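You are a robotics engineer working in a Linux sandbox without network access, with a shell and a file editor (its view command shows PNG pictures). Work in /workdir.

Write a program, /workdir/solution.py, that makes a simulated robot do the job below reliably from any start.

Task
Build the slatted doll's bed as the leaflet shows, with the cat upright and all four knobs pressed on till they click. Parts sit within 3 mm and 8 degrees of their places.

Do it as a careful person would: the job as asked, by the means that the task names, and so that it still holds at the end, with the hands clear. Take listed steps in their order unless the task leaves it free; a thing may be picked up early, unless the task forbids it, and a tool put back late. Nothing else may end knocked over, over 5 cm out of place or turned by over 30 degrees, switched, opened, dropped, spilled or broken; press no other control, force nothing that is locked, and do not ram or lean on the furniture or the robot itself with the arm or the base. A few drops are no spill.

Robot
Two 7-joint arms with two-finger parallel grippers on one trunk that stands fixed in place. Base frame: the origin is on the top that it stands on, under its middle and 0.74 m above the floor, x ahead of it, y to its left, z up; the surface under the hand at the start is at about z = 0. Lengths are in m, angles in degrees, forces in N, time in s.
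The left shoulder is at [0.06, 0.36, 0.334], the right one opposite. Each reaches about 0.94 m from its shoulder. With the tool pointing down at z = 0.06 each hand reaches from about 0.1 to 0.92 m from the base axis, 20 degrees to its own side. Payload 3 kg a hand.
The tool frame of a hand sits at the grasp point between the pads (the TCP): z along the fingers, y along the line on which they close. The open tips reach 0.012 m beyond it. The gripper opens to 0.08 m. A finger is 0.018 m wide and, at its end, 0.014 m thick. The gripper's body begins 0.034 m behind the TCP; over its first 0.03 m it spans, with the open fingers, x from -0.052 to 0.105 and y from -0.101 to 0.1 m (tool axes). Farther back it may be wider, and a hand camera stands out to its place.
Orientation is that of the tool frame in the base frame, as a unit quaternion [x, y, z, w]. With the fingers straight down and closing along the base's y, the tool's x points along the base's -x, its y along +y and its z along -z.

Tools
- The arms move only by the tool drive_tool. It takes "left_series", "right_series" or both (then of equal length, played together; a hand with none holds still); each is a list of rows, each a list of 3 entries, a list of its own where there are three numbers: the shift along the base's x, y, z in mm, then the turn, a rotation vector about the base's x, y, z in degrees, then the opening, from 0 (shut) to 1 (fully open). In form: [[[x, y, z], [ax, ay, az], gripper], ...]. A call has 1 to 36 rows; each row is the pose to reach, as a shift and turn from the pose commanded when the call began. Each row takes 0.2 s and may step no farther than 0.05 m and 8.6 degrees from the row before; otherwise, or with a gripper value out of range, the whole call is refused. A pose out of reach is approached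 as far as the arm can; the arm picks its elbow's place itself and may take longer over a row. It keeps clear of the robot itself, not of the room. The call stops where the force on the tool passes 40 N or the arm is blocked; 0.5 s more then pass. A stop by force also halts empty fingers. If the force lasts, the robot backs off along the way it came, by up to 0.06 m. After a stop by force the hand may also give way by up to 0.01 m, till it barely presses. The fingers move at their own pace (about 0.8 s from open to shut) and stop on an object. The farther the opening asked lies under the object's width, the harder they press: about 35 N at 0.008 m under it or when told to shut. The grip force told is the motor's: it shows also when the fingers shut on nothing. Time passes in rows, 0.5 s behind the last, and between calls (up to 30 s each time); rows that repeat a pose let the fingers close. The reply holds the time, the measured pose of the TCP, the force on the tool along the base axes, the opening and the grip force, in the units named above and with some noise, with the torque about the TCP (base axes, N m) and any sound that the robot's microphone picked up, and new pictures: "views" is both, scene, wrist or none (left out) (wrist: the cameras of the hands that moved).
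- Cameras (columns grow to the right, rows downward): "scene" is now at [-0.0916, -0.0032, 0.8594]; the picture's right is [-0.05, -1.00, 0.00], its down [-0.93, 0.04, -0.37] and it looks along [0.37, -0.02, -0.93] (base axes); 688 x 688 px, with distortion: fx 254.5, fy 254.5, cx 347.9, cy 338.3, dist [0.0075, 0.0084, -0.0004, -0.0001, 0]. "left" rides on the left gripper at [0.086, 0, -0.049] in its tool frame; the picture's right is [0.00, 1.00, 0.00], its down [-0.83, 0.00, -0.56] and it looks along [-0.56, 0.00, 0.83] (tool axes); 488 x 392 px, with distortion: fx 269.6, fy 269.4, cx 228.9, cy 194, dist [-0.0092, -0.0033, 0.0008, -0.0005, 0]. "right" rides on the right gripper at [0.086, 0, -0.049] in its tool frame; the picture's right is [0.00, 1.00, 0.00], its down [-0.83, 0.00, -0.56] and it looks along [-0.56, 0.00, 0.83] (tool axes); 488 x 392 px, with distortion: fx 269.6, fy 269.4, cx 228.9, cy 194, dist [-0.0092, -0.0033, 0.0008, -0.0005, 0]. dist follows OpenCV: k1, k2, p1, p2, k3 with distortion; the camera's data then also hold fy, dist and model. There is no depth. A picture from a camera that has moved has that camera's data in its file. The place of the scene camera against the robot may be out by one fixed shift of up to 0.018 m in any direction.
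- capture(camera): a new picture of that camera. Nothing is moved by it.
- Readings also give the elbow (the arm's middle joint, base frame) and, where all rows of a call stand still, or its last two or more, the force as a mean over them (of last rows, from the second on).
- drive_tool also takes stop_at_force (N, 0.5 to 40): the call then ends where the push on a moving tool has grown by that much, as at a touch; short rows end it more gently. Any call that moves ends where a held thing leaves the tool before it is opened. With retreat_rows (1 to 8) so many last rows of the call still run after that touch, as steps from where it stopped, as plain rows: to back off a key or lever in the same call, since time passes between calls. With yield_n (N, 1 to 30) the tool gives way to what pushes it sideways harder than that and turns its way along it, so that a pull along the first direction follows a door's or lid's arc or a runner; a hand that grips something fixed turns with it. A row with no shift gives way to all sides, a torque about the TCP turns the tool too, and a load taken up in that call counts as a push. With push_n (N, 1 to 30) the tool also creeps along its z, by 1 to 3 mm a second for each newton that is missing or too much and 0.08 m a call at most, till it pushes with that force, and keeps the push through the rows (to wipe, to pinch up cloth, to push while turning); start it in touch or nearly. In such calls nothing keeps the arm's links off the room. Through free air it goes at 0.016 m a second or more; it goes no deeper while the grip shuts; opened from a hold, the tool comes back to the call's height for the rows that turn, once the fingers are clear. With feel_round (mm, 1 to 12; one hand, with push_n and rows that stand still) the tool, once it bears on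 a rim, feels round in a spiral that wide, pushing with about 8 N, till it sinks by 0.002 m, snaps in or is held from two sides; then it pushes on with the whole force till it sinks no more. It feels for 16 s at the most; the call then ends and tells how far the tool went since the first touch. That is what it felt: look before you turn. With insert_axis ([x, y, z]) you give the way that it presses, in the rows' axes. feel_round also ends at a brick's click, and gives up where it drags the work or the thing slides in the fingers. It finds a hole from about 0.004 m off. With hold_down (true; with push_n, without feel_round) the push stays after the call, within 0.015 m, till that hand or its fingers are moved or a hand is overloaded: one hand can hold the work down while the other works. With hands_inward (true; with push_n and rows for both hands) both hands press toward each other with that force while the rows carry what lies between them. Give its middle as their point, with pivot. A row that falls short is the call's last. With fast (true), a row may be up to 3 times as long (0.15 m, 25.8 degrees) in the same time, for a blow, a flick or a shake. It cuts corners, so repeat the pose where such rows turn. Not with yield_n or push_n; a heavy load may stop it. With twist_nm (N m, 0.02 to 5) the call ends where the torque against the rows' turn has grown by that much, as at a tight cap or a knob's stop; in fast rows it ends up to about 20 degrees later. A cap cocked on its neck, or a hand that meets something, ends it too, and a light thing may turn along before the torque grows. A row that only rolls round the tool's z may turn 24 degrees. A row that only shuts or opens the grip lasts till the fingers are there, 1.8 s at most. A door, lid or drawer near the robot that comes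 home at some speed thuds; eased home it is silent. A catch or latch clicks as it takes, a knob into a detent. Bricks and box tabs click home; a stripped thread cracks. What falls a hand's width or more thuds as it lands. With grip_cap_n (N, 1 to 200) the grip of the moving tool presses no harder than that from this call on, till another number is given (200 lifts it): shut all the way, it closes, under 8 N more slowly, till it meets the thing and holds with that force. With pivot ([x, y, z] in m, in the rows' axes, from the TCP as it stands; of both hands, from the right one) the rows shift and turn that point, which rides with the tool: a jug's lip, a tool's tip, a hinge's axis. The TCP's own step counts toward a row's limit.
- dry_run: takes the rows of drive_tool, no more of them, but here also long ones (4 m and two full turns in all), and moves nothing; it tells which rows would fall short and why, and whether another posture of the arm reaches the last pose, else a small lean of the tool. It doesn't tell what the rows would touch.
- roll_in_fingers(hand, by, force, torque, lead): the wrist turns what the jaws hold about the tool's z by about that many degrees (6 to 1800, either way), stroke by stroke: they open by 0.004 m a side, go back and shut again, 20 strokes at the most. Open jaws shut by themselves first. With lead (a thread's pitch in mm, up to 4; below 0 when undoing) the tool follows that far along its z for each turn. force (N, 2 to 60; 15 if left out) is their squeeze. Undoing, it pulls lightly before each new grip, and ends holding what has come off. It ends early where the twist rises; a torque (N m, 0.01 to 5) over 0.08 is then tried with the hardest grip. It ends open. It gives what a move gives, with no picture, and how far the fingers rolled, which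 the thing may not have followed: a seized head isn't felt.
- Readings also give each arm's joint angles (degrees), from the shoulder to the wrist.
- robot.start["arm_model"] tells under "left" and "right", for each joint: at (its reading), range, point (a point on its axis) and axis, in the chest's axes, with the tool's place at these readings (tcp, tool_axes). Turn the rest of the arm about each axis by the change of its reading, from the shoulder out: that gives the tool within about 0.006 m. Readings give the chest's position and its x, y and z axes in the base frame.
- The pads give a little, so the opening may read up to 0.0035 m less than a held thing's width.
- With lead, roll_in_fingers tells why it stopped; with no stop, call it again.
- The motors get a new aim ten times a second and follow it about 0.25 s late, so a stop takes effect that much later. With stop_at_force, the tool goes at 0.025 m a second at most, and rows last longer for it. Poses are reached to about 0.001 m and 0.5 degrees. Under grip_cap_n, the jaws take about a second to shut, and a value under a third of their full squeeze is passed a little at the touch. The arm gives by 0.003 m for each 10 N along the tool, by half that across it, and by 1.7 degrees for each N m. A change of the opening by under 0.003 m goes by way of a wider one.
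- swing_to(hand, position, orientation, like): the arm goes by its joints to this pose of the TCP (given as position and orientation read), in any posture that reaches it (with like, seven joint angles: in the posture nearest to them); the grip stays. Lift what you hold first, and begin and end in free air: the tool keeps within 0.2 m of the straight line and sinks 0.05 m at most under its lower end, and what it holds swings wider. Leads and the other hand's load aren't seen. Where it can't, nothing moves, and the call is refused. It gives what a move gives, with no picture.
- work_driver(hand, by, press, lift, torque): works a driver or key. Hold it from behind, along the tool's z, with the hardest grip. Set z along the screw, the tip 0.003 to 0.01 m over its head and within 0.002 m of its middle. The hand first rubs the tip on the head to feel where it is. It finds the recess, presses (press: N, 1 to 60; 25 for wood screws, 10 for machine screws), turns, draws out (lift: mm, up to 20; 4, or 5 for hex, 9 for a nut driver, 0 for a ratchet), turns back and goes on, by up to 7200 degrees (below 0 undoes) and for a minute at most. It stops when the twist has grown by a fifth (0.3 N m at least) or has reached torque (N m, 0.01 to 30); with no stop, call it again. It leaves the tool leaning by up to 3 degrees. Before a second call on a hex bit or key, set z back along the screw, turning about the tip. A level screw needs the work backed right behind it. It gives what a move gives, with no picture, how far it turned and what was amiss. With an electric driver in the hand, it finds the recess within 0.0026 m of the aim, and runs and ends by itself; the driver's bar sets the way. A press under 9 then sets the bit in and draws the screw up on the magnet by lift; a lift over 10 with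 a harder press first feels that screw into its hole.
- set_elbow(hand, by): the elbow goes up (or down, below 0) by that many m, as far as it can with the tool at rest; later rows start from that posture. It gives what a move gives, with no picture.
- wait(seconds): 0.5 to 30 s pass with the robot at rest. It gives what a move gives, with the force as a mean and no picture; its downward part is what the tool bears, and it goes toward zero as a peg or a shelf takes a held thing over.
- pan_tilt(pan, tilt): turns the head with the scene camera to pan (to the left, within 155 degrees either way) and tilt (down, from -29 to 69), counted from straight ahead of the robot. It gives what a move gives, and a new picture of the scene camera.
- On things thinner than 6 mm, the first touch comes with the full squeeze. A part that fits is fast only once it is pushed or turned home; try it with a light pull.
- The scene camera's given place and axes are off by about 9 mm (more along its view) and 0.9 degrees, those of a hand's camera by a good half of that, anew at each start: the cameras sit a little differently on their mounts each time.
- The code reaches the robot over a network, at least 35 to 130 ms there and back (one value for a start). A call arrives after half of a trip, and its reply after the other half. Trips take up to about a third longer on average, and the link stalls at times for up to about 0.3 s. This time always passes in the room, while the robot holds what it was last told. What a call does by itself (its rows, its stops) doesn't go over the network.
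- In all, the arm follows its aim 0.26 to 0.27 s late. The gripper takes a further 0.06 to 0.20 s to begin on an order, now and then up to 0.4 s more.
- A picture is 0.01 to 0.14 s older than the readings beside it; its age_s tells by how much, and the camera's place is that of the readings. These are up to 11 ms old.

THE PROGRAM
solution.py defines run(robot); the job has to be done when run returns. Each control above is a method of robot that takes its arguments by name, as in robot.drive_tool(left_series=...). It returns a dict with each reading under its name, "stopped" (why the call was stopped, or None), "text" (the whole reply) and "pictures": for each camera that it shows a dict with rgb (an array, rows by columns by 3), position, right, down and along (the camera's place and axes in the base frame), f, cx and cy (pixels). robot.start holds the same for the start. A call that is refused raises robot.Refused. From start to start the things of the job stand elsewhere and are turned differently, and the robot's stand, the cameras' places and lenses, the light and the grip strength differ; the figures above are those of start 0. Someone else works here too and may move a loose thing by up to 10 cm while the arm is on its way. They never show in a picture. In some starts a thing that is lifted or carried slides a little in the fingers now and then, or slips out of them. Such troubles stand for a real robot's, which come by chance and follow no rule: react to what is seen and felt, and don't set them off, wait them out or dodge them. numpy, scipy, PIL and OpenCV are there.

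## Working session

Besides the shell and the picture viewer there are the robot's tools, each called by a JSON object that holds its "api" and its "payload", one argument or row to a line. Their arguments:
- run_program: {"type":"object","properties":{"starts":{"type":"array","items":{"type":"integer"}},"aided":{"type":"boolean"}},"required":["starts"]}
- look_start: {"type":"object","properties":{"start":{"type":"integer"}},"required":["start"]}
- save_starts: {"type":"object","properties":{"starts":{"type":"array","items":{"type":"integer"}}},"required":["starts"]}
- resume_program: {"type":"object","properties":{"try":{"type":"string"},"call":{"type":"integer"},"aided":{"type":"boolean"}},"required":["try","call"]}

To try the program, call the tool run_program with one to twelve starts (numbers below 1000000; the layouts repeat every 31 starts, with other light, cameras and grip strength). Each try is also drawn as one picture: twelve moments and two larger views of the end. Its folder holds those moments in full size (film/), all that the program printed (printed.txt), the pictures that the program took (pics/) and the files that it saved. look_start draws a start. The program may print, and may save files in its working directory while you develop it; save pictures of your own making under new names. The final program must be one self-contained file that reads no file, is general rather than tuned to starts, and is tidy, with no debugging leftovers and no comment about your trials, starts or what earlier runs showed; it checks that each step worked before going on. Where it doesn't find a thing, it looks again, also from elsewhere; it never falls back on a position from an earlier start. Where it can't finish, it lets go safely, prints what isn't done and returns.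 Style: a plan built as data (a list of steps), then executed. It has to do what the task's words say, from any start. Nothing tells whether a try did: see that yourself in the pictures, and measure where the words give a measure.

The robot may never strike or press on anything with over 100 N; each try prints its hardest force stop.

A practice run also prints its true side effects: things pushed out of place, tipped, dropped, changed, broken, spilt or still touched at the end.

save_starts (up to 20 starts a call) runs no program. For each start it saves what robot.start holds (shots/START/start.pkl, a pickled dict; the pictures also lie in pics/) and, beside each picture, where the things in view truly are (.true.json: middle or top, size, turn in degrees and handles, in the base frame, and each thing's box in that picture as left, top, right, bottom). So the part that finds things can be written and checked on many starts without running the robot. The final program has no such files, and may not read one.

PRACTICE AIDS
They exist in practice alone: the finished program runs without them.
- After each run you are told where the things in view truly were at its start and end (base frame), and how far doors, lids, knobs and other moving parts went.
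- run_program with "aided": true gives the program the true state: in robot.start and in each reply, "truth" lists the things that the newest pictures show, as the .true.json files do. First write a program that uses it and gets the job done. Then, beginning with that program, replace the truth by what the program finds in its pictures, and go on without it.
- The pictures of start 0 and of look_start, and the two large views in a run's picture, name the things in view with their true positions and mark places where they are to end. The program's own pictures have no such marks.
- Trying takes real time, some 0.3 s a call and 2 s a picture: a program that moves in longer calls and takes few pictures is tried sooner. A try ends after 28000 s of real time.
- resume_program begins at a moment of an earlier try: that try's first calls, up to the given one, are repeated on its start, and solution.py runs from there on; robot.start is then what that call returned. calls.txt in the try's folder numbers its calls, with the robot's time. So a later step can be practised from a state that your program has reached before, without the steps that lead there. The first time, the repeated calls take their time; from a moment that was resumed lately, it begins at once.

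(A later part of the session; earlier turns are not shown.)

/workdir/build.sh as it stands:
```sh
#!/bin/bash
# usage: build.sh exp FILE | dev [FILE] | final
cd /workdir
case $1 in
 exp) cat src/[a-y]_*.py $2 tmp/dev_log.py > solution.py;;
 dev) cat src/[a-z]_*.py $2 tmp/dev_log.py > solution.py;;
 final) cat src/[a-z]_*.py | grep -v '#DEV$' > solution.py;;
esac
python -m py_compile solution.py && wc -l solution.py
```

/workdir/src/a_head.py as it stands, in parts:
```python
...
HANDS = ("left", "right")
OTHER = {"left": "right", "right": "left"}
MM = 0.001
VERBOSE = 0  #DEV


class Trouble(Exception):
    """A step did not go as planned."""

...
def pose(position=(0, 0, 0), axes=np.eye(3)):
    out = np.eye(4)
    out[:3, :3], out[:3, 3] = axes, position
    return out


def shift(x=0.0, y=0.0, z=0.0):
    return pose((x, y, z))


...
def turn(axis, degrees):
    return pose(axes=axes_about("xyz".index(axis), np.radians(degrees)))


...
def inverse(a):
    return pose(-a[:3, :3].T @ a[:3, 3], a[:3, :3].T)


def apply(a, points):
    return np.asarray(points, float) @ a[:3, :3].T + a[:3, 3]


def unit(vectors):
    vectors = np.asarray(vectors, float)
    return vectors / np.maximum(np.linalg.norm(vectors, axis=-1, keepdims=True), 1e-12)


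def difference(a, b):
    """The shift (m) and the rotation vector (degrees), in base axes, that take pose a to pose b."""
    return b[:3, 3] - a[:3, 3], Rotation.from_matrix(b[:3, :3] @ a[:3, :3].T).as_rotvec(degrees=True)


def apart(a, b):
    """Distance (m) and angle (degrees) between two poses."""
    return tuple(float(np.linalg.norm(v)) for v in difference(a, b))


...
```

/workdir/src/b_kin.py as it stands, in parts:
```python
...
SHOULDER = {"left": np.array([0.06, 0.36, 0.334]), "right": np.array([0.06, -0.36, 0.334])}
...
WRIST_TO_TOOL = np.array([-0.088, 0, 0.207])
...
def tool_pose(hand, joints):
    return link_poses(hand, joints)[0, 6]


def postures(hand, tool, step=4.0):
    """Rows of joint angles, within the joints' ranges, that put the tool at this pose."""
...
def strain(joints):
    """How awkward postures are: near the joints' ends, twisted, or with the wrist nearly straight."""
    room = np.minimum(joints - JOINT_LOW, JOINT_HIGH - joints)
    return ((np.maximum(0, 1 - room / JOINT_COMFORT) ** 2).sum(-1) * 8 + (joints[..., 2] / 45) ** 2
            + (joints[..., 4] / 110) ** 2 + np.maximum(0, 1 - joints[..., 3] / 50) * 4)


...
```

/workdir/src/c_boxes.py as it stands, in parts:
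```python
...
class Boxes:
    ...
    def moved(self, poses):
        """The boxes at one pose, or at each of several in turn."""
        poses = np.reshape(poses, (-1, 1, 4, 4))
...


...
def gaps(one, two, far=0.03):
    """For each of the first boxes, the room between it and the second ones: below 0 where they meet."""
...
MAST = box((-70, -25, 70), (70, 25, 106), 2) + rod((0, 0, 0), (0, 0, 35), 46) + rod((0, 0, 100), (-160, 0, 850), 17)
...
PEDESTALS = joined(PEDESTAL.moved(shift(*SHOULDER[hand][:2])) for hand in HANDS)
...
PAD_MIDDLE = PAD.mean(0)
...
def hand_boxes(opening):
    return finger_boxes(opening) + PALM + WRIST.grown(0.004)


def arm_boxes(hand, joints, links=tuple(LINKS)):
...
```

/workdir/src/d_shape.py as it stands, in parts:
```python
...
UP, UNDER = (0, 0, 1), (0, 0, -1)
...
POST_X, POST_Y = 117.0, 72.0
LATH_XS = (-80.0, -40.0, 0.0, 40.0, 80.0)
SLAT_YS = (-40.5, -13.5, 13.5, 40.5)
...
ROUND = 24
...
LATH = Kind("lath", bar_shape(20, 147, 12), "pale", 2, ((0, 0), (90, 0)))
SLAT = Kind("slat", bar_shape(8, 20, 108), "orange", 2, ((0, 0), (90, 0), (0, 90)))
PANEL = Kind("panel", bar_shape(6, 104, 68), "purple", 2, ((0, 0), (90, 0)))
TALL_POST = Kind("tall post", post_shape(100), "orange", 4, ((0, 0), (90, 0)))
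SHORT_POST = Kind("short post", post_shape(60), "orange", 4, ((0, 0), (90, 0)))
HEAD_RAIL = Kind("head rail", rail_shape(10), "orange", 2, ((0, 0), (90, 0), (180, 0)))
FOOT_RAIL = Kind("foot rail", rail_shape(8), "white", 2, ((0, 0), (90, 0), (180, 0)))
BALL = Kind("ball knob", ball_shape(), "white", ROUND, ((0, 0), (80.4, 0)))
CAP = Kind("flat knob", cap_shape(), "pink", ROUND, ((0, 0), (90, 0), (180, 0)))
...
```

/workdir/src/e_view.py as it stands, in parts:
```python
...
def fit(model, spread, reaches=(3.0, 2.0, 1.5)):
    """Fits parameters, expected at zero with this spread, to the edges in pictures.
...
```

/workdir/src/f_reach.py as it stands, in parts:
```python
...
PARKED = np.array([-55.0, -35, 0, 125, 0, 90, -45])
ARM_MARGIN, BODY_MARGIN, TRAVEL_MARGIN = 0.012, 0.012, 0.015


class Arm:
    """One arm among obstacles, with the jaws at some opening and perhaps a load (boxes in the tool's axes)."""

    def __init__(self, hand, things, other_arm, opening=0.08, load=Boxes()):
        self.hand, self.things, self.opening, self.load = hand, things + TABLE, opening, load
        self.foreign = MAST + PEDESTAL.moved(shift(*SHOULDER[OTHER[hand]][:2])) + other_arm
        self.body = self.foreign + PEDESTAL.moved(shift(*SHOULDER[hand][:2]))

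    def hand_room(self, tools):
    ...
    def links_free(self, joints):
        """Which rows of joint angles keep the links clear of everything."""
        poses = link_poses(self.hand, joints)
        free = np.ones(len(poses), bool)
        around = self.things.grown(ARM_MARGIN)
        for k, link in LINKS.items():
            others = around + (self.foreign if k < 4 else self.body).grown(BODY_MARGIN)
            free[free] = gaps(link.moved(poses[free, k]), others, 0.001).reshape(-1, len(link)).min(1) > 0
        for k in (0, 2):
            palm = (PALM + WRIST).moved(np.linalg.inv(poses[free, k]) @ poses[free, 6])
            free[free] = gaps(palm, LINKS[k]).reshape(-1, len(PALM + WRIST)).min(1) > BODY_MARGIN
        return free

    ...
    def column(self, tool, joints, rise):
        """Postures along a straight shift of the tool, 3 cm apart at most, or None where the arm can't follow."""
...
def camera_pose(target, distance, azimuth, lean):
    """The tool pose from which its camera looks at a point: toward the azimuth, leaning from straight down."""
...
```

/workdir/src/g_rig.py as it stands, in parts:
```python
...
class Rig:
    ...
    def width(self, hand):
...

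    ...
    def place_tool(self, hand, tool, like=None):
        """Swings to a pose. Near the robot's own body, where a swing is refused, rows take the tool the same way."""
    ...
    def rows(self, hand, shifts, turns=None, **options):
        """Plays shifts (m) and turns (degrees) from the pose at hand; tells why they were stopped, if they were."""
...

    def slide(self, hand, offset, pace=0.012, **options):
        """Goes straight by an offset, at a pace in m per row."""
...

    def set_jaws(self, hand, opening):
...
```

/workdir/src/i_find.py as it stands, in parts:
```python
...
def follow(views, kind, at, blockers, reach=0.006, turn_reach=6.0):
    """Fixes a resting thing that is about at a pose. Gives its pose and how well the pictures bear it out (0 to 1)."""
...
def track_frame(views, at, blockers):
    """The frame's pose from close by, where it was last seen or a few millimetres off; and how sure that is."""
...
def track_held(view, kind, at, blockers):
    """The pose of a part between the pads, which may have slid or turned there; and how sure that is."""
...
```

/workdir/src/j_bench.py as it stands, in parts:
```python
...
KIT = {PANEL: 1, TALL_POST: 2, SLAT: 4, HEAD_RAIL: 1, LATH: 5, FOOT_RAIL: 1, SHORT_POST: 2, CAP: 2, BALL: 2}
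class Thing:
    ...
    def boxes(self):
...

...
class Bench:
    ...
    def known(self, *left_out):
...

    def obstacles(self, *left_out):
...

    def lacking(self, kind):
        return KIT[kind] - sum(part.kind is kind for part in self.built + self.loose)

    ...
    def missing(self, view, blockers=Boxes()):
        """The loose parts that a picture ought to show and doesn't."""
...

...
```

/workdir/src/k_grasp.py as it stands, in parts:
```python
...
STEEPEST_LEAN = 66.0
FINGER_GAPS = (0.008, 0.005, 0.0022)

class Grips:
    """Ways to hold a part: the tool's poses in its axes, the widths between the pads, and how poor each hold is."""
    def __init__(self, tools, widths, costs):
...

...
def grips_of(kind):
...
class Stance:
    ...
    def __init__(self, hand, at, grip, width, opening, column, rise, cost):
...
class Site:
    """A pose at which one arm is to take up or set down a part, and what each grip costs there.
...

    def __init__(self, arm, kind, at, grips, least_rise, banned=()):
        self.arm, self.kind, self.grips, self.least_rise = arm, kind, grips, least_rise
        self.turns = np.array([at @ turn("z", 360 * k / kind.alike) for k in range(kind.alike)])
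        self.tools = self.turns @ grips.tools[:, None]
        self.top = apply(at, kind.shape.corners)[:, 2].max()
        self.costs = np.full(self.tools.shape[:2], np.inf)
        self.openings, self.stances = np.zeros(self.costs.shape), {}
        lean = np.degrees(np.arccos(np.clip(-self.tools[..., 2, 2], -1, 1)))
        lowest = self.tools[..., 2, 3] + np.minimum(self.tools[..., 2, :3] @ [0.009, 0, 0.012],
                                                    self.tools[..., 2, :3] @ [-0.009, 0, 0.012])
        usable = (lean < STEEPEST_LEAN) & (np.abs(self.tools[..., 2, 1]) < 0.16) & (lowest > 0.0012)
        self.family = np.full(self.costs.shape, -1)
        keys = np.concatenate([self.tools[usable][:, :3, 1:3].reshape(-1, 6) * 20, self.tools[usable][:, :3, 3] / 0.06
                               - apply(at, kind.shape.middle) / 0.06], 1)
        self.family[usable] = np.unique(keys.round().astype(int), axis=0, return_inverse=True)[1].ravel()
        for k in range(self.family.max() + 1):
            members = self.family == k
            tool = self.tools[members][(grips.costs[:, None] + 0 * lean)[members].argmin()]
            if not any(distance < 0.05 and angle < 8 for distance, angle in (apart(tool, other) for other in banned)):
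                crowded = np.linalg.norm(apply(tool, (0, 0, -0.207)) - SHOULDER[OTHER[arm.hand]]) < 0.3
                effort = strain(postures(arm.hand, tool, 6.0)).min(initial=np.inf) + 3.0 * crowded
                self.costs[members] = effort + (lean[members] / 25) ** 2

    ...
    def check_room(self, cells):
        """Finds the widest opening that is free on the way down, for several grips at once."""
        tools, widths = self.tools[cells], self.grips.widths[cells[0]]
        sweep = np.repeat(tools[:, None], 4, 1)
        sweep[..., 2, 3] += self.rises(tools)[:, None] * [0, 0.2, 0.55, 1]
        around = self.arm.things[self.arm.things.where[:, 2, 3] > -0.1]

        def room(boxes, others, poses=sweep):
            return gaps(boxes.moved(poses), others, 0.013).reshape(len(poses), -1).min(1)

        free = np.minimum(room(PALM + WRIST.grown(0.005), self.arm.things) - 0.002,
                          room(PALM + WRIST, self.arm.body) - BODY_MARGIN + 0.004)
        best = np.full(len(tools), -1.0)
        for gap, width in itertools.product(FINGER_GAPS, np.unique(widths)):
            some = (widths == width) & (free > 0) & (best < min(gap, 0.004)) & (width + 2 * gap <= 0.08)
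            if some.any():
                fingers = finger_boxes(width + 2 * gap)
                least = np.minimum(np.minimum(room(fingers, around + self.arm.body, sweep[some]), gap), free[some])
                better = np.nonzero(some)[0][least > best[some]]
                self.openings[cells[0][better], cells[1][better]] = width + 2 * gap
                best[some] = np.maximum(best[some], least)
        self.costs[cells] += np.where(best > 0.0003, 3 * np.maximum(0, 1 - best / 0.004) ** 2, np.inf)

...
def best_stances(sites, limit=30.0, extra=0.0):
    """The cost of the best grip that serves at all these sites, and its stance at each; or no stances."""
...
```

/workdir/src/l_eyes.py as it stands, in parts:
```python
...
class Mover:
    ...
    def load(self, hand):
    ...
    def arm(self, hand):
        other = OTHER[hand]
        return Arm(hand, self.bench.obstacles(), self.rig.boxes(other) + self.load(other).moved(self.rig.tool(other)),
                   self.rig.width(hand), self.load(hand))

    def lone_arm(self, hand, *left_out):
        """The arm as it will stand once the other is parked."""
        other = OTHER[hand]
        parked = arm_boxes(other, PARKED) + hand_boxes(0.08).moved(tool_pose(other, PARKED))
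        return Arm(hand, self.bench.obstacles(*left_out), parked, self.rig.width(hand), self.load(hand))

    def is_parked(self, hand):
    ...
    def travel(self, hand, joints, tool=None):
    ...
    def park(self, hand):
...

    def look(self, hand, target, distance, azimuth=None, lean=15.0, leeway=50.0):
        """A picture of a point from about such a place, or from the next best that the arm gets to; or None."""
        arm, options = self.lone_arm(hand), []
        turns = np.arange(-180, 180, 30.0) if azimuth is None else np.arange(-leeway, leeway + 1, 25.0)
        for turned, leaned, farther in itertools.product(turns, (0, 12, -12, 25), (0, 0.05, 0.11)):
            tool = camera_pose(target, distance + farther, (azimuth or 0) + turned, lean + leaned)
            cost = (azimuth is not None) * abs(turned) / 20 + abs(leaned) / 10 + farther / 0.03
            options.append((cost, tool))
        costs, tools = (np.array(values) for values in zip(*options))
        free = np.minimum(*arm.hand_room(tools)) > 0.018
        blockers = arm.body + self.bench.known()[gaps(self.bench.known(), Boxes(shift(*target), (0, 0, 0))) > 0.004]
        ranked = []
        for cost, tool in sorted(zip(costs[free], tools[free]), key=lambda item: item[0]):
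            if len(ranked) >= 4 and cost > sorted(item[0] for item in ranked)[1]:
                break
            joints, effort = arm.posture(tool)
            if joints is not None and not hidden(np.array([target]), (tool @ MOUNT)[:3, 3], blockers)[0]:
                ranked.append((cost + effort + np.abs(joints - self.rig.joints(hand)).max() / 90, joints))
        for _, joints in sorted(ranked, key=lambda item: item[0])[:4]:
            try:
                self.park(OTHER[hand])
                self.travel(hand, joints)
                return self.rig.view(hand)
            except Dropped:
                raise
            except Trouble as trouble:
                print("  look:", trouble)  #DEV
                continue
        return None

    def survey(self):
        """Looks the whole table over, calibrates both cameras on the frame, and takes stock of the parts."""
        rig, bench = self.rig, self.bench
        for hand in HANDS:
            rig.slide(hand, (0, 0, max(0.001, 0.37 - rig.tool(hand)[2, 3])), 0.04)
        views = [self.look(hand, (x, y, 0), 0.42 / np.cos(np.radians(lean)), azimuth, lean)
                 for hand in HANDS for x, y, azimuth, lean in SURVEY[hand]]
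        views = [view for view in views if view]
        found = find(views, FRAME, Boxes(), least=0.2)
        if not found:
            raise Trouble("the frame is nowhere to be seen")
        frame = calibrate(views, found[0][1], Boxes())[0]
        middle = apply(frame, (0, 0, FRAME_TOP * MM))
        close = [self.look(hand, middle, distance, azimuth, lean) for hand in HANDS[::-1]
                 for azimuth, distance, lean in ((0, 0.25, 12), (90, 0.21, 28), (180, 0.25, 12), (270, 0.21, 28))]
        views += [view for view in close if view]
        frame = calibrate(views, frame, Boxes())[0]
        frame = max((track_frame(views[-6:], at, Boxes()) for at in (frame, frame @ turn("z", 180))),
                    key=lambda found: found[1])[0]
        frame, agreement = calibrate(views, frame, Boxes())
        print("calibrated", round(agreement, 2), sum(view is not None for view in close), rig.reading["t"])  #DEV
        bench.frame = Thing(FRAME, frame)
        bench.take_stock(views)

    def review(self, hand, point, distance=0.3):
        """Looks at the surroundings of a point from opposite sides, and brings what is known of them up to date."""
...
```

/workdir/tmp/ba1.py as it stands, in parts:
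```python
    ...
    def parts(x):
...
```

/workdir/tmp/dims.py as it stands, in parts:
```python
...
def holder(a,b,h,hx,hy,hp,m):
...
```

View /workdir/tmp/a.png

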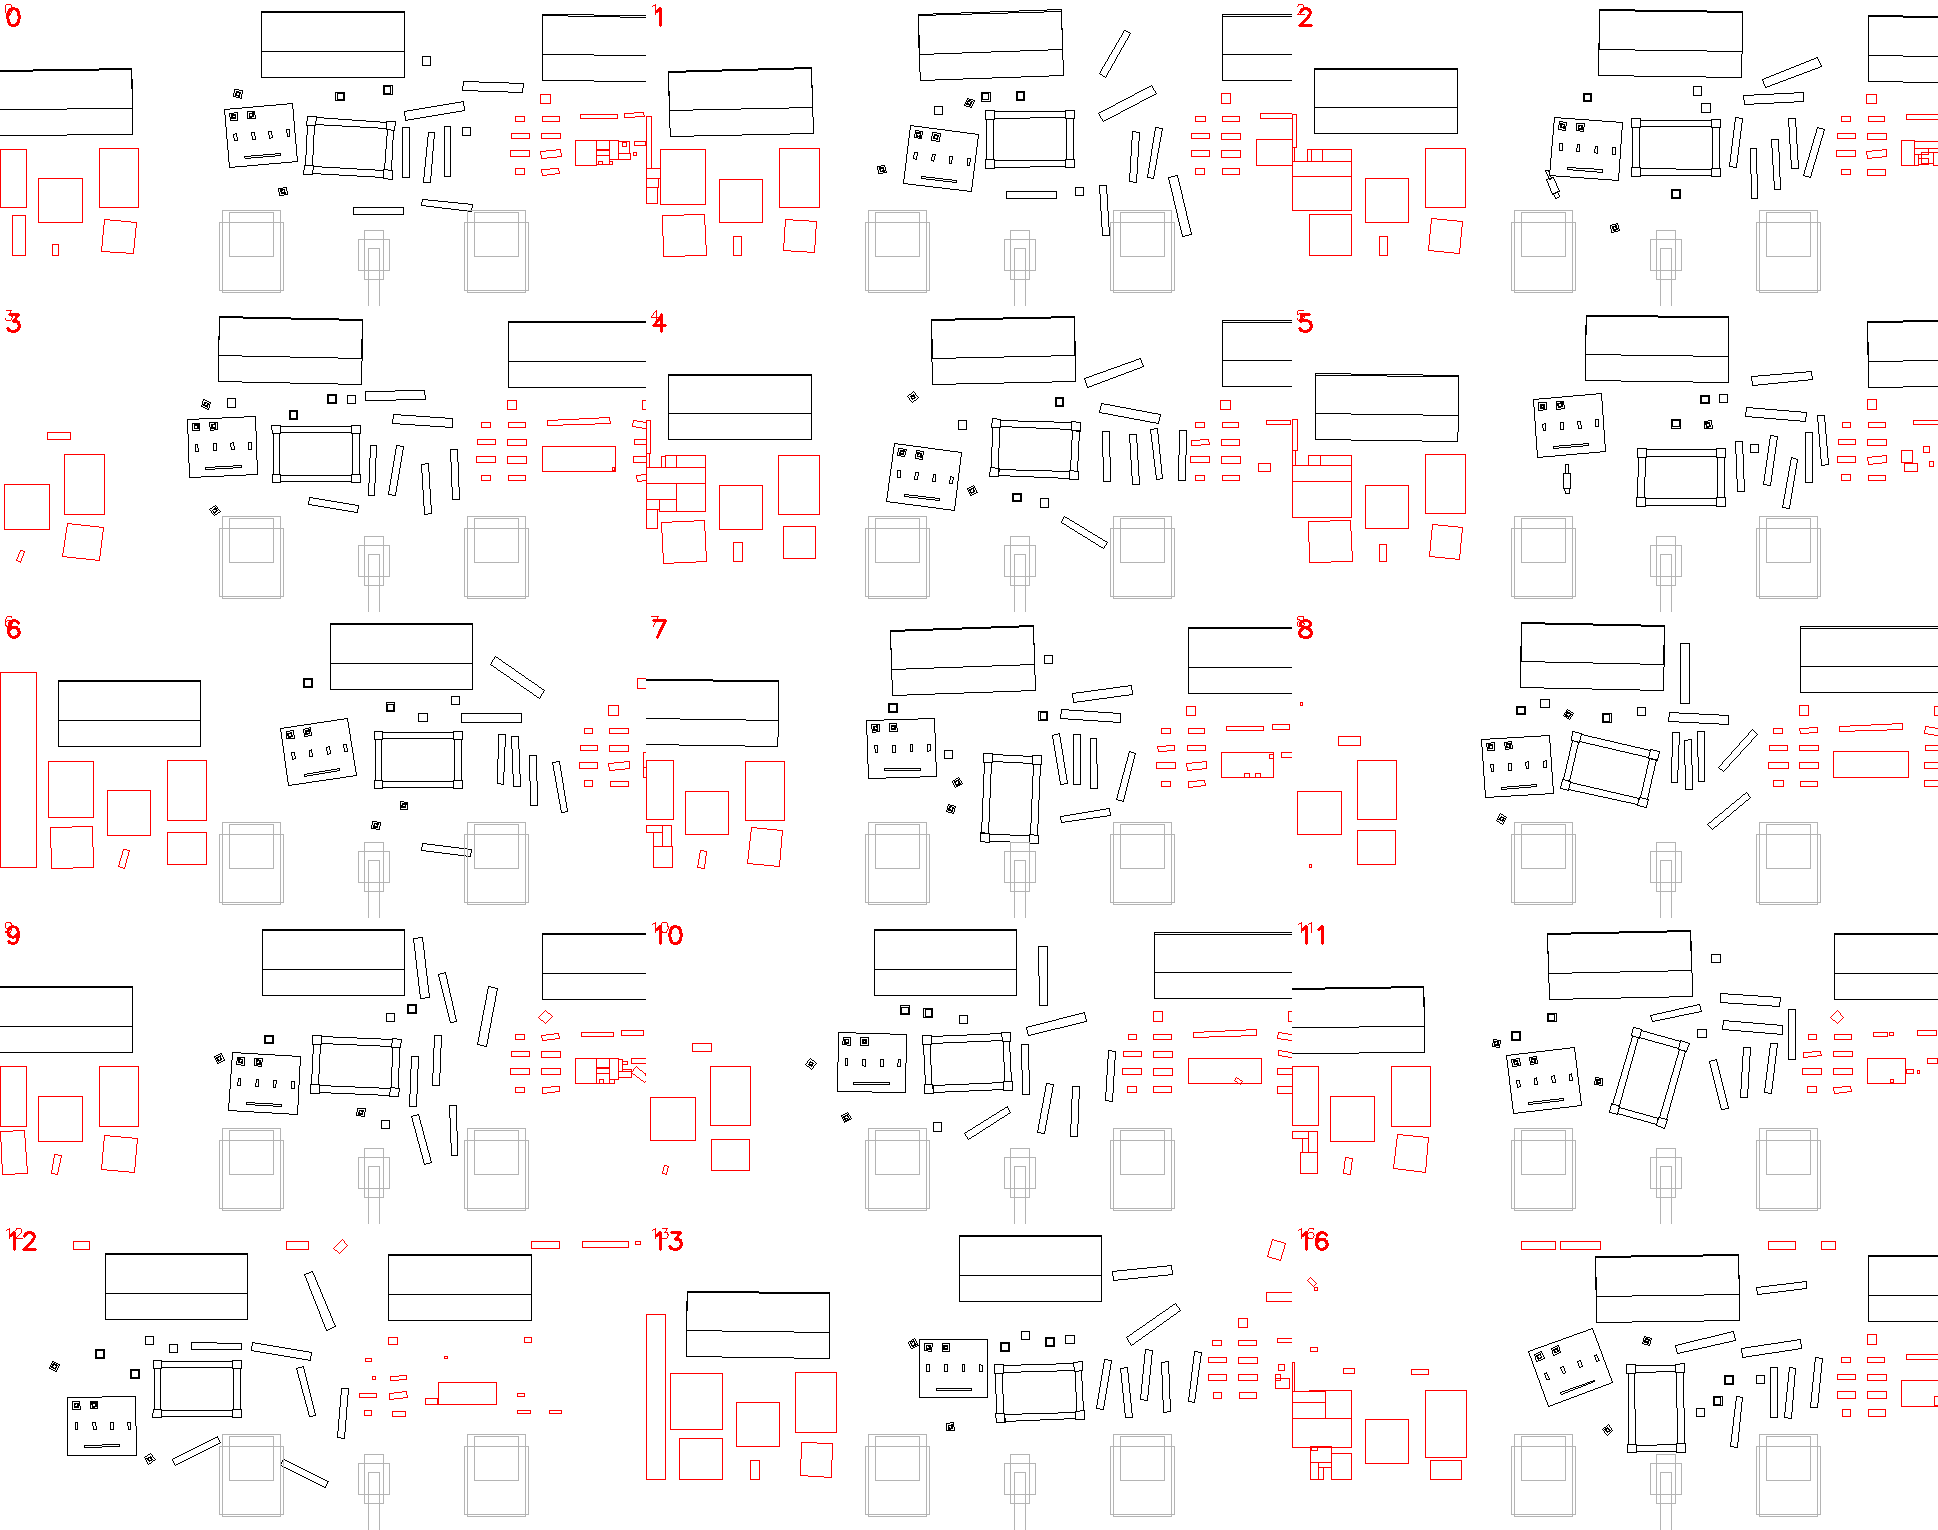

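```bash
cd /workdir && cp -r src src_ctx3 && python - <<'EOF'
import re
def sub(path, old, new, count=1):
    s=open(path).read()
    assert old in s, (path, old)
    open(path,'w').write(s.replace(old,new,count))

sub('src/a_head.py','VERBOSE = 0  #DEV\n','''VERBOSE = 0  #DEV
def note(*words, end="\\n"):  #DEV
    with open("log.txt", "a") as f: print(*words, end=end, file=f)  #DEV
''')
# crowded wrists are forbidden everywhere
sub('src/f_reach.py','ARM_MARGIN, BODY_MARGIN, TRAVEL_MARGIN = 0.012, 0.012, 0.015\n','''ARM_MARGIN, BODY_MARGIN, TRAVEL_MARGIN = 0.012, 0.012, 0.015


def crowded(hand, tools):
    """Whether the wrist is so near the other shoulder that the robot won't go there."""
    wrists = tools[..., :3, 3] - WRIST_TO_TOOL[2] * tools[..., :3, 2]
    return np.linalg.norm(wrists - SHOULDER[OTHER[hand]], axis=-1) < 0.29
''')
sub('src/f_reach.py','free = np.ones(len(poses), bool)\n        around','free = ~crowded(self.hand, poses[:, 6])\n        around')
sub('src/k_grasp.py','''                crowded = np.linalg.norm(apply(tool, (0, 0, -0.207)) - SHOULDER[OTHER[arm.hand]]) < 0.3
                effort = strain(postures(arm.hand, tool, 6.0)).min(initial=np.inf) + 3.0 * crowded
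''','''                effort = strain(postures(arm.hand, tool, 6.0)).min(initial=np.inf)
''')
sub('src/k_grasp.py','''& (lowest > 0.0012)
''','''& (lowest > 0.0012)
        usable &= ~crowded(arm.hand, self.tools)
''')
sub('src/k_grasp.py','FINGER_GAPS = (0.008, 0.005, 0.0022)','FINGER_GAPS = (0.008, 0.005, 0.003, 0.0017)')
sub('src/k_grasp.py','''    def __init__(self, arm, kind, at, grips, least_rise, banned=()):
        self.arm, self.kind, self.grips, self.least_rise = arm, kind, grips, least_rise
''','''    def __init__(self, arm, kind, at, grips, least_rise, ease, banned=()):
        self.arm, self.kind, self.grips, self.least_rise, self.ease = arm, kind, grips, least_rise, ease
''')
sub('src/k_grasp.py','(best < min(gap, 0.004))','(best < min(gap, self.ease))')
sub('src/k_grasp.py','np.where(best > 0.0003, 3 * np.maximum(0, 1 - best / 0.004) ** 2, np.inf)','np.where(best > 0.2 * self.ease, 4 * np.maximum(0, 1 - best / self.ease) ** 2, np.inf)')
EOF
cat tmp/k8.py | head -40; python tmp/tl.py 19 0 60 110
```

```text
from vis import *
import time
print(camera_pose((0.4,0,0),0.4,0,34.2).round(3))
things=box((-400,-2000,0),(1200,2000,150))+box((500,-2000,0),(1200,2000,290))
for h in HANDS:
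    o=OTHER[h]; arm=Arm(h,things,arm_boxes(o,PARKED)+hand_boxes(.08).moved(tool_pose(o,PARKED)))
    print(tool_pose(h,PARKED)[:3,3]); q0=PARKED
    away,back={'left':((.1,.4,.7),(.85,.55,.25)),'right':((-.5,-.2),(-.05,-.35,-.62))}[h]
    for x,ys,az,lean in ((.26,away,0,15),(.45,back,180,22)):
        for y in ys:
            d=0.42/np.cos(np.radians(lean)); tx=x+np.cos(np.radians(az))*d*np.sin(np.radians(lean))
            T=camera_pose((tx,y,0),d,az,lean); t=time.time(); q,c=arm.posture(T)
            w=arm.way(q0,q) if q is not None else None
            print(h,x,y,T[:3,3].round(2),None if q is None else q.round(),round(c,1),arm.hand_room(T),w and len(w),round(time.time()-t,3)); q0=q if q is not None else q0
60 60 swing r 115.1 [ 0.2869 -0.0949  0.1197] [ 70  -6 -22 165  -6  21  54] w 0.0191 F [0.4, 0.5, -0.5]  
61 61 swing r 117.1 [0.3036 0.1519 0.0861] [ 65  26   0 124   0  30  68] w 0.0191 F [0.1, -0.2, 0.4]  
62 62 capture right
63 63 swing r 118.0 [0.3047 0.1521 0.0746] [ 64  28   0 123   0  29  68] w 0.0191 F [-0.5, 0.1, 0.8]  
64 64 drive r 119.1 [0.3047 0.1517 0.0711] [ 64  28   0 123   0  29  68] w 0.0191 F [-0.9, -0.2, -0.6]  
65 65 drive r 121.3 [0.3059 0.152  0.068 ] [ 64  28   0 123   0  28  68] w 0.0191 F [-1.0, 0.4, 0.3] stopped in row 8 (right hand): 
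66 66 drive r 122.4 [0.3063 0.1521 0.0715] [ 64  28   0 123   0  29  68] w 0.0191 F [0.1, 1.0, 0.3]  
67 67 drive r 125.6 [0.3043 0.1521 0.0628] [ 64  29   0 123   0  28  68] w 0.0191 F [-0.5, 0.0, 0.2] stopped in row 12 (right hand) 
68 68 drive r 126.7 [0.3044 0.1521 0.0627] [ 64  29   0 123   0  28  68] w 0.0249 F [0.6, 0.5, -0.3]  
69 69 drive r 128.1 [0.3044 0.1516 0.0892] [ 64  26   0 123   0  31  68] w 0.0249 F [0.4, 0.1, -0.1]  
70 70 capture right
71 71 drive l 130.1 [0.2658 0.6536 0.5157] [-54 -35  -1 125   0  90 -44] w 0.0359 F [0.2, -0.9, 0.4]  
72 72 swing r 133.4 [ 0.5773 -0.3167  0.3316] [ 13  -5  -8 124  -1  60  12] w 0.0249 F [1.2, 0.0, -0.1]  
73 73 swing r 136.0 [ 0.2657 -0.6531  0.5154] [-54 -35  -1 125   0  90 -44] w 0.0249 F [0.5, -0.9, -0.5]  
74 74 swing l 138.7 [0.5853 0.3052 0.3178] [  3  -2   3 124   0  59   9] w 0.0359 F [-0.2, 0.5, 1.4]  
75 75 swing l 141.1 [ 0.286  -0.162   0.0575] [ 66  30   1 122  -1  28  63] w 0.0359 F [0.0, -0.5, -0.8]  
76 76 capture left
77 77 swing l 142.0 [ 0.286  -0.163   0.0572] [ 66  30   1 122  -1  28  63] w 0.0359 F [-1.3, 0.0, -0.2]  
78 78 drive l 144.6 [ 0.286  -0.1627  0.016 ] [ 66  36   1 120  -1  24  63] w 0.0359 F [0.9, 0.0, -0.1]  
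79 79 drive l 145.8 [ 0.286  -0.1627  0.0159] [ 66  36   1 120  -1  24  63] w 0.0191 F [-0.4, 0.4, 0.0]  
80 80 capture left
81 81 drive l 147.4 [ 0.2874 -0.1619  0.0565] [ 65  30   1 122  -1  28  63] w 0.0191 F [0.1, -0.6, -0.8]  
82 82 swing l 152.9 [0.3181 0.1109 0.1457] [  47  -10   -3  164   -2   27 -138] w 0.019 F [0.1, 0.2, -0.5]  
83 83 swing l 154.1 [0.3172 0.1109 0.0854] [  47    3   -3  163    0   14 -139] w 0.019 F [0.1, 0.2, -0.4]  
84 84 capture left
85 85 swing l 155.0 [0.3174 0.1106 0.0716] [  47    6   -3  163    1   11 -140] w 0.019 F [-0.1, 0.0, 0.0]  
86 86 drive l 156.2 [0.3177 0.1112 0.0687] [  47    7   -2  163    1   11 -140] w 0.019 F [0.1, 0.3, 0.1]  
87 87 drive l 158.8 [0.3183 0.1125 0.0612] [  46    8   -2  162    2    9 -140] w 0.019 F [-0.1, -0.8, 0.7] stopped in row 10 (left hand): 
88 88 drive l 159.7 [0.3182 0.1125 0.0612] [  46    8   -2  162    2    9 -140] w 0.0249 F [0.0, 0.0, 0.6]  
89 89 drive l 161.1 [0.3176 0.1118 0.0904] [  46    2   -2  164    0   15 -139] w 0.0249 F [-0.2, -0.1, 0.7]  
90 90 capture left
91 91 drive l 162.8 [0.3176 0.1118 0.0903] [  46    2   -2  164    0   15 -139] w 0.0359 F [0.1, 0.6, 0.0]  
92 92 swing l 168.5 [ 0.3054 -0.2161  0.0574] [ 65  37   2 109  -2  34  68] w 0.0359 F [-0.3, -0.1, -0.5]  
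93 93 capture left
94 94 swing l 169.4 [ 0.3053 -0.2181  0.0573] [ 65  37   2 109  -2  34  68] w 0.0359 F [0.5, -0.7, 0.2]  
95 95 drive l 171.9 [ 0.3056 -0.2168  0.0171] [ 65  42   2 107  -2  31  68] w 0.0359 F [-0.7, -0.3, -0.4]  
96 96 drive l 173.1 [ 0.3055 -0.2168  0.0172] [ 65  42   2 107  -2  31  68] w 0.019 F [-0.1, 0.4, -0.7]  
97 97 capture left
98 98 drive l 174.7 [ 0.307  -0.2183  0.0559] [ 65  37   2 108  -2  34  68] w 0.0189 F [1.0, -0.5, 0.0]  
99 99 swing l 180.3 [0.3152 0.0709 0.1463] [  55   -6   -6  159   -2   27 -133] w 0.0189 F [-0.1, -0.7, -1.1]  
100 100 swing l 181.4 [0.3157 0.0712 0.0856] [  55    6   -6  158    2   16 -136] w 0.0189 F [0.6, -0.5, 0.3]  
101 101 capture left
102 102 swing l 182.4 [0.315  0.0724 0.0722] [  54    9   -5  158    3   13 -137] w 0.0189 F [0.2, 0.1, -0.4]  
103 103 drive l 183.5 [0.315  0.0724 0.0702] [  54    9   -5  158    3   13 -137] w 0.0189 F [0.0, 0.7, -0.3]  
104 104 drive l 186.6 [0.3155 0.0725 0.0609] [  53   11   -4  158    4   11 -138] w 0.0189 F [-0.1, -0.9, 0.1] stopped in row 12 (left hand): 
105 105 drive l 187.8 [0.3165 0.0725 0.061 ] [  53   11   -4  158    4   11 -138] w 0.0249 F [0.7, 0.4, 0.4]  
106 106 drive l 189.1 [0.3145 0.0718 0.0921] [  54    4   -5  159    1   17 -136] w 0.0249 F [0.3, -0.6, 0.2]  
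107 107 capture left
108 108 drive l 190.8 [0.3145 0.0718 0.092 ] [  54    4   -5  159    1   17 -136] w 0.036 F [0.0, -0.1, -0.1]  
109 swing_to left REFUSED it found no way there; nothing moved [ 0.147 -0.207  0.057] [ 83.  31.  -1. 121.   2.  28. -16.]
```

```bash
cd /workdir && python - <<'EOF'
def sub(path, old, new, count=1):
    s=open(path).read()
    assert old in s, (path, old)
    open(path,'w').write(s.replace(old,new,count))
sub('src/l_eyes.py','''    def look(self, hand, target, distance, azimuth=None, lean=15.0, leeway=50.0):
        """A picture of a point from about such a place, or from the next best that the arm gets to; or None."""
        arm, options = self.lone_arm(hand), []
        turns = np.arange(-180, 180, 30.0) if azimuth is None else np.arange(-leeway, leeway + 1, 25.0)
        for turned, leaned, farther in itertools.product(turns, (0, 12, -12, 25), (0, 0.05, 0.11)):
            tool = camera_pose(target, distance + farther, (azimuth or 0) + turned, lean + leaned)
            cost = (azimuth is not None) * abs(turned) / 20 + abs(leaned) / 10 + farther / 0.03
            options.append((cost, tool))
''','''    def look(self, hand, target, distance, azimuths, lean=15.0):
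        """A picture of a point from about such a place, or from the next best that the arm gets to; or None."""
        arm, options = self.lone_arm(hand), []
        for azimuth, turned, leaned, farther in itertools.product(
                np.atleast_1d(azimuths), (0, 25, -25, 50, -50), (0, 12, -12, 25, -25), (0, 0.05, 0.11)):
            tool = camera_pose(target, distance + farther, azimuth + turned, lean + leaned)
            options.append((abs(turned) / 15 + abs(leaned) / 10 + farther / 0.03, tool))
''')
sub('src/l_eyes.py','print("  look:", trouble)  #DEV','note("  look:", trouble)  #DEV')
sub('src/l_eyes.py','print("calibrated"','note("calibrated"')
EOF
cat > src/m_route.py <<'EOF'


# ---------------------------------------------------------------- which part goes where next, and by which hand

HOVER = 0.012
AT_REST, IN_SEAT = 0.004, 0.0015


class Move:
    """A part's way in one hand: from a stance at it to a stance at a seat, or at a resting place on the table."""

    def __init__(self, cost, part, source, target, seat=None):
        self.cost, self.part, self.source, self.target, self.seat = cost, part, source, target, seat


class Router:
    """Plans moves on a bench, each for one arm while the other is parked."""

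    def __init__(self, bench, banned):
        self.bench, self.banned = bench, banned

    def site(self, hand, kind, at, grips, rise, ease, *left_out):
        arm = Arm(hand, self.bench.obstacles(*left_out), parked_boxes(OTHER[hand]))
        return Site(arm, kind, at, grips or grips_of(kind), rise, ease, self.banned[hand])

    def at_rest(self, hand, part, grips=None):
        return self.site(hand, part.kind, part.at, grips, 0.04, AT_REST, part)

    def at_seats(self, hand, step, seats, grips=None):
        return [(seat, self.site(hand, step.kind, self.bench.frame.at @ seat, grips, step.depth + HOVER, IN_SEAT))
                for seat in seats]

    def ease_of(self, part):
        """What it costs to take a part up at all."""
        return min(best_stances([self.at_rest(hand, part)])[0] for hand in HANDS)

    def straight(self, step, parts, seats, hands=HANDS):
        """The moves that take one of these parts to one of these seats, the cheapest first."""
        moves = []
        for hand in hands:
            targets = self.at_seats(hand, step, seats)
            for part in parts:
                source = self.at_rest(hand, part)
                for seat, target in targets:
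                    cost, stances = best_stances([source, target])
                    moves += [Move(cost, part, *stances, seat)] if stances else []
        return sorted(moves, key=lambda move: move.cost)

    def resting_places(self, kind, rests, around, most=14):
        """Poses on the table that have much room round them and lie well for both arms, the best first."""
        grid = np.array([shift(x, y) for x in np.arange(0.14, 0.56, 0.025) for y in np.arange(-0.55, 0.7, 0.025)])
        around, found = around + MAST + PEDESTALS, []
        for rest, yaw in itertools.product(rests, range(0, 360, 45)):
            if yaw < 360 / kind.alike or abs(rest[2, 2]) < 0.9:
                poses = grid @ turn("z", yaw) @ shift(*-apply(rest, kind.shape.middle)[:2]) @ rest
                room = gaps(kind.shape.boxes.moved(poses), around, 0.07).reshape(len(poses), -1).min(1)
                costs = np.linalg.norm(grid[:, :2, 3] - [0.36, 0], axis=1) - 8 * room
                found += [(cost, yaw, at) for cost, at in zip(costs[room > 0.018], poses[room > 0.018])]
        kept = []
        for _, yaw, at in sorted(found, key=lambda item: item[0]):
            if all(distance > 0.09 or angle > 30 for distance, angle in (apart(at, other) for other in kept)):
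                kept.append(at)
                if len(kept) == most:
                    break
        return kept
EOF
cat > src/n_build.py <<'EOF'


# ---------------------------------------------------------------- taking parts up and building them in

ENTRY = 0.0025


class Misplaced(Trouble):
    """A thing is not where it was last seen."""

    def __init__(self, thing):
        super().__init__(f"the {thing.kind.name} is not where it was")
        self.point = thing.middle


class Guesswork:
    """Where a hole may really lie, about the place where it is thought to be, given the tries that missed it."""

    def __init__(self):
        line = np.arange(-30, 31) * 0.1 * MM
        self.spots = np.stack(np.meshgrid(line, line, indexing="ij"), -1)
        self.odds = (1 + (self.spots ** 2).sum(-1) / (0.9 * MM) ** 2) ** -2.5

    def missed(self, spot):
        self.odds *= 1 - 0.9 * (np.linalg.norm(self.spots - spot, axis=-1) < 0.55 * MM)

    def best(self):
        odds = ndimage.gaussian_filter(self.odds, 3.5)
        return self.spots[np.unravel_index(odds.argmax(), odds.shape)]


class Builder(Mover):
    def __init__(self, robot):
        super().__init__(robot)
        self.banned, self.active = {hand: [] for hand in HANDS}, HANDS[0]
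        self.router = Router(self.bench, self.banned)

    def choose(self, step):
        """The next move for a step; parts that would get shut in go first."""
        bench = self.bench
        moves = self.router.straight(step, bench.parts(step.kind), bench.open_seats(step))
        if not moves:
            raise Trouble("no hand can both take a part and reach its seat")
        return min(moves, key=lambda move: move.cost + self.is_parked(move.source.hand)
                   + 120 * gaps(move.part.boxes, bench.frame.boxes, 0.1).min())

    def go_above(self, stance):
        self.park(OTHER[stance.hand])
        try:
            self.travel(stance.hand, stance.column[-1], shift(z=stance.rise) @ stance.at @ stance.grip)
        except Dropped:
            raise
        except Trouble:
            self.banned[stance.hand].append(stance.at @ stance.grip)
            raise

    def locate(self, view, part, at):
        at, score = follow([view], part.kind, at, self.bench.known(part), 0.005, 4.0)
        note(" seen %.2f" % score, (at - part.at)[:2, 3].round(4) / MM, end="")  #DEV
        for gone in [part] * (score < 0.33) + self.bench.missing(view):
            self.bench.loose.remove(gone)
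            raise Misplaced(gone)
        return at

    def take(self, part, stance):
        """Looks at a part from the side and from above, grips it and lifts it."""
        rig, hand, at = self.rig, stance.hand, stance.at
        closing = (at @ stance.grip)[:3, 1]
        across = unit(np.cross(closing, UP))
        if not 0 <= rig.jaws[hand] - stance.opening < 0.001:
            rig.set_jaws(hand, stance.opening)
        azimuth = np.degrees(np.arctan2(closing[1], closing[0]))
        side = self.look(hand, part.middle, 0.11 + 0.7 * part.kind.shape.radius, (azimuth, azimuth + 180), 30.0)
        from_side = self.locate(side, part, at) if side else at
        self.go_above(stance)
        at = self.locate(rig.view(hand), part, from_side)
        slip = across @ (from_side - at)[:3, 3]
        at = shift(*across * slip) @ at if side and abs(slip) < 0.004 else at
        part.at, tool = at, at @ stance.grip
        rig.place_tool(hand, shift(z=stance.rise) @ tool)
        stopped = rig.slide(hand, tool[:3, 3] - rig.tool(hand)[:3, 3], 0.005, stop_at_force=8)
        if stopped or apart(rig.tool(hand), tool)[0] > 0.003:
            rig.slide(hand, (0, 0, tool[2, 3] + stance.rise - rig.tool(hand)[2, 3]))
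            self.banned[hand].append(tool)
            raise Trouble(f"the hand did not get down to the part ({stopped})")
        rig.set_jaws(hand, 0)
        if not -0.0036 < rig.width(hand) - stance.width < 0.002:
            rig.set_jaws(hand, stance.opening)
            rig.slide(hand, (0, 0, stance.rise))
            raise Trouble("the fingers did not close on the part")
        rig.holding[hand] = rig.width(hand)
        self.bench.loose.remove(part)
        self.held[hand] = Thing(part.kind, squared(inverse(rig.tool(hand)) @ at, stance.grip))
        rig.view(hand)  #DEV
        rig.slide(hand, (0, 0, stance.rise))

    def sight(self, hand):
        """Measures the held part and the frame in one picture."""
        bench, held, view = self.bench, self.held[hand], self.rig.view(hand)
        at, held_score = track_held(view, held.kind, view.tool @ held.at, bench.known())
        change = difference(held.at, inverse(view.tool) @ at)
        if held_score > 0.5 and max(np.abs(change[0]).max() / 0.0032, np.abs(change[1]).max() / 1.2) > 1:
            held.at = inverse(view.tool) @ at
        frame, score = track_frame([view], bench.frame.at, bench.known(bench.frame) + held.boxes.moved(view.tool))
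        note(" | held %.2f" % held_score, (change[0] / MM).round(1), change[1].round(1), "frame %.2f" % score, ((frame - bench.frame.at)[:2, 3] / MM).round(1), round(apart(frame, bench.frame.at)[1], 2), end="")  #DEV
        if score < 0.55:
            raise Misplaced(bench.frame)
        bench.frame.at = frame

    def insert(self, hand, step, turned):
        """Lowers the held part into its seat, feeling for the way in where it lands beside it."""
        rig, held = self.rig, self.held[hand]
        for _ in range(3):
            self.sight(hand)
            seat, hole = self.bench.frame.at @ turned, Guesswork()
            rig.place_tool(hand, shift(z=step.depth + ENTRY + 0.003) @ seat @ inverse(held.at))

            def off():
                return (rig.tool(hand) @ held.at - seat)[:3, 3]

            rig.slide(hand, np.array([0, 0, step.depth + ENTRY]) - off(), 0.002)
            for _ in range(5):
                aside, way = np.append(hole.best() - off()[:2], 0), off()[2] + 0.002
                rig.rows(hand, [aside - (0, 0, drop) for drop in np.linspace(0, way, min(36, int(way / MM) + 2))],
                         stop_at_force=5)
                note(" >", (off() / MM).round(1), end="")  #DEV
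                if off()[2] < (0.006 if step.kind.alike == ROUND else 0.002):
                    return
                hole.missed(off()[:2])
                rig.slide(hand, (0, 0, 0.003), 0.002)
            rig.slide(hand, (0, 0, step.depth + HOVER - off()[2]), 0.005)
        raise Trouble("the part would not go in")

    def press_on(self, hand):
        rig = self.rig
        z = rig.tool(hand)[2, 3]  #DEV
        stopped = rig.slide(hand, (0, 0, -0.016), 0.0007, stop_at_force=28)
        note(" press", round((rig.tool(hand)[2, 3] - z) / MM, 1), stopped, rig.reading[f"{hand}_ft_force"], [line for line in rig.reading["text"].splitlines() if "heard" in line], end="")  #DEV

    def build(self, step):
        rig, bench = self.rig, self.bench
        hand = next((hand for hand in HANDS if self.held[hand]), None)
        if hand is None:
            move = self.choose(step)
            hand = self.active = move.source.hand
            note("\n" + step.kind.name, (move.seat[:2, 3] / MM).round(), hand[0], round(rig.reading["t"]), "c%.1f" % move.cost, end="")  #DEV
            self.take(move.part, move.source)
            target, seat = move.target, move.seat
        else:
            grips = Grips(inverse(self.held[hand].at), rig.width(hand), 0.0)
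            options = [(*best_stances([site]), seat) for seat, site in self.router.at_seats(hand, step, bench.open_seats(step), grips)]
            _, stances, seat = min(options, key=lambda option: option[0])
            if not stances:
                raise Trouble("the part can't be brought to its seat")
            target = stances[0]
        turned = inverse(bench.frame.at) @ target.at
        self.go_above(target)
        self.insert(hand, step, turned)
        if step.kind.alike == ROUND:
            self.press_on(hand)
        rig.set_jaws(hand, target.opening)
        self.held[hand] = None
        top = apply(bench.frame.at @ turned, step.kind.shape.corners)[:, 2].max()
        rig.slide(hand, (0, 0, top + 0.035 - rig.tool(hand)[2, 3]))
        view = rig.view(hand)
        at = bench.frame.at @ turned
        values, _, agreement = fit(lambda v: [(view, view.camera, step.kind.shape, shift(*v) @ at, bench.known())], [0.002] * 3, (4, 2.5, 1.5))
        note(" | check %.2f" % agreement, (values / MM).round(1), end="")  #DEV
        bench.built.append(Thing(step.kind, seat))

    def carry_out(self, step):
        """Builds a step's parts in, trying again after whatever goes wrong on the way."""
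        failures = 0
        while self.bench.open_seats(step):
            try:
                self.build(step)
                failures = 0
                continue
            except Dropped:
                note("\n DROPPED", self.rig.reading["t"], self.rig.tool(self.active)[:3, 3].round(3), self.rig.reading["stopped"])  #DEV
                self.held[self.active] = None
                self.rig.set_jaws(self.active, 0.04)
                self.review(self.active, self.rig.tool(self.active)[:3, 3], 0.36)
            except Misplaced as trouble:
                note("\n", trouble)  #DEV
                self.review(self.active, trouble.point)
            except Trouble as trouble:
                note("\n", trouble)  #DEV
            failures += 1
            if failures > 3:
                raise Trouble("it went wrong too often")


def squared(at, grip):
    """A part's pose in the tool's axes after the pads have centred it and turned it square to them."""
    closing = at[:3, :3] @ grip[:3, 1]
    pad = apply(at @ grip, PAD_MIDDLE)
    square = Rotation.align_vectors([(0, 1, 0)], [closing])[0].as_matrix()
    return shift(pad[0], 0, pad[2]) @ pose(axes=square) @ shift(*-pad) @ at
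EOF
rm src/m_build.py
cat > src/z_plan.py <<'EOF'


# ---------------------------------------------------------------- the plan

class Step:
    """A step of the leaflet: parts of one kind, their seats in the frame's axes (mm), and how far above its
    seat each first can touch."""

    def __init__(self, name, kind, xs, ys, z, depth):
        self.name, self.kind, self.depth = name, kind, depth * MM
        self.seats = [shift(x * MM, y * MM, z * MM) for x in xs for y in ys]


HEAD, FOOT, MIDDLE, SIDES = [-POST_X], [POST_X], [0], [-POST_Y, POST_Y]
PLAN = [
    Step("lay the laths in the frame", LATH, LATH_XS, MIDDLE, 44, 6),
    Step("stand the tall posts at the head", TALL_POST, HEAD, SIDES, 35, 15),
    Step("stand the slats between them", SLAT, HEAD, SLAT_YS, 34, 16),
    Step("put the head rail on", HEAD_RAIL, HEAD, MIDDLE, 135, 26),
    Step("stand the short posts at the foot", SHORT_POST, FOOT, SIDES, 35, 15),
    Step("stand the cat panel between them", PANEL, FOOT, MIDDLE, 34, 16),
    Step("put the foot rail on", FOOT_RAIL, FOOT, MIDDLE, 95, 26),
    Step("press the ball knobs on at the head", BALL, HEAD, SIDES, 151.2, 10),
    Step("press the flat knobs on at the foot", CAP, FOOT, SIDES, 111.2, 10),
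]
EOF
python - <<'EOF'
def sub(path, old, new, count=1):
    s=open(path).read()
    assert old in s, (path, old)
    open(path,'w').write(s.replace(old,new,count))
sub('/workdir/src/j_bench.py','''    def lacking(self, kind):''','''    def parts(self, kind):
        return [part for part in self.loose if part.kind is kind]

    def open_seats(self, step):
        return [seat for seat in step.seats if all(part.at is not seat for part in self.built)]

    def lacking(self, kind):''')
sub('/workdir/src/f_reach.py','''class Arm:''','''def parked_boxes(hand):
    return arm_boxes(hand, PARKED) + hand_boxes(0.08).moved(tool_pose(hand, PARKED))


class Arm:''')
sub('/workdir/src/l_eyes.py','''        other = OTHER[hand]
        parked = arm_boxes(other, PARKED) + hand_boxes(0.08).moved(tool_pose(other, PARKED))
        return Arm(hand, self.bench.obstacles(*left_out), parked, self.rig.width(hand), self.load(hand))''','''        return Arm(hand, self.bench.obstacles(), parked_boxes(OTHER[hand]), self.rig.width(hand), self.load(hand))''')
sub('/workdir/src/l_eyes.py','def lone_arm(self, hand, *left_out):','def lone_arm(self, hand):')
EOF
cat > tmp/r1.py <<'EOF'


def run(robot):
    import pickle
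    np.set_printoptions(suppress=True, linewidth=200)
    b = Builder(robot)
    b.survey()
    B = b.bench
    pickle.dump(dict(frame=B.frame.at, holder=B.holder.at, leaflets=[l.at for l in B.leaflets], loose=[(p.kind.name, p.at) for p in B.loose], clutter=(B.clutter.where, B.clutter.half)), open('stock.pkl', 'wb'))
    print({k.name: b.bench.lacking(k) for k in KIT if b.bench.lacking(k)})
    for step in PLAN:
        try:
            b.carry_out(step)
        except Trouble as e:
            print('TROUBLE', step.name, repr(e)); break
    print('t', b.rig.reading['t'])
EOF
./build.sh dev tmp/r1.py
```

```text
1867 solution.py
```

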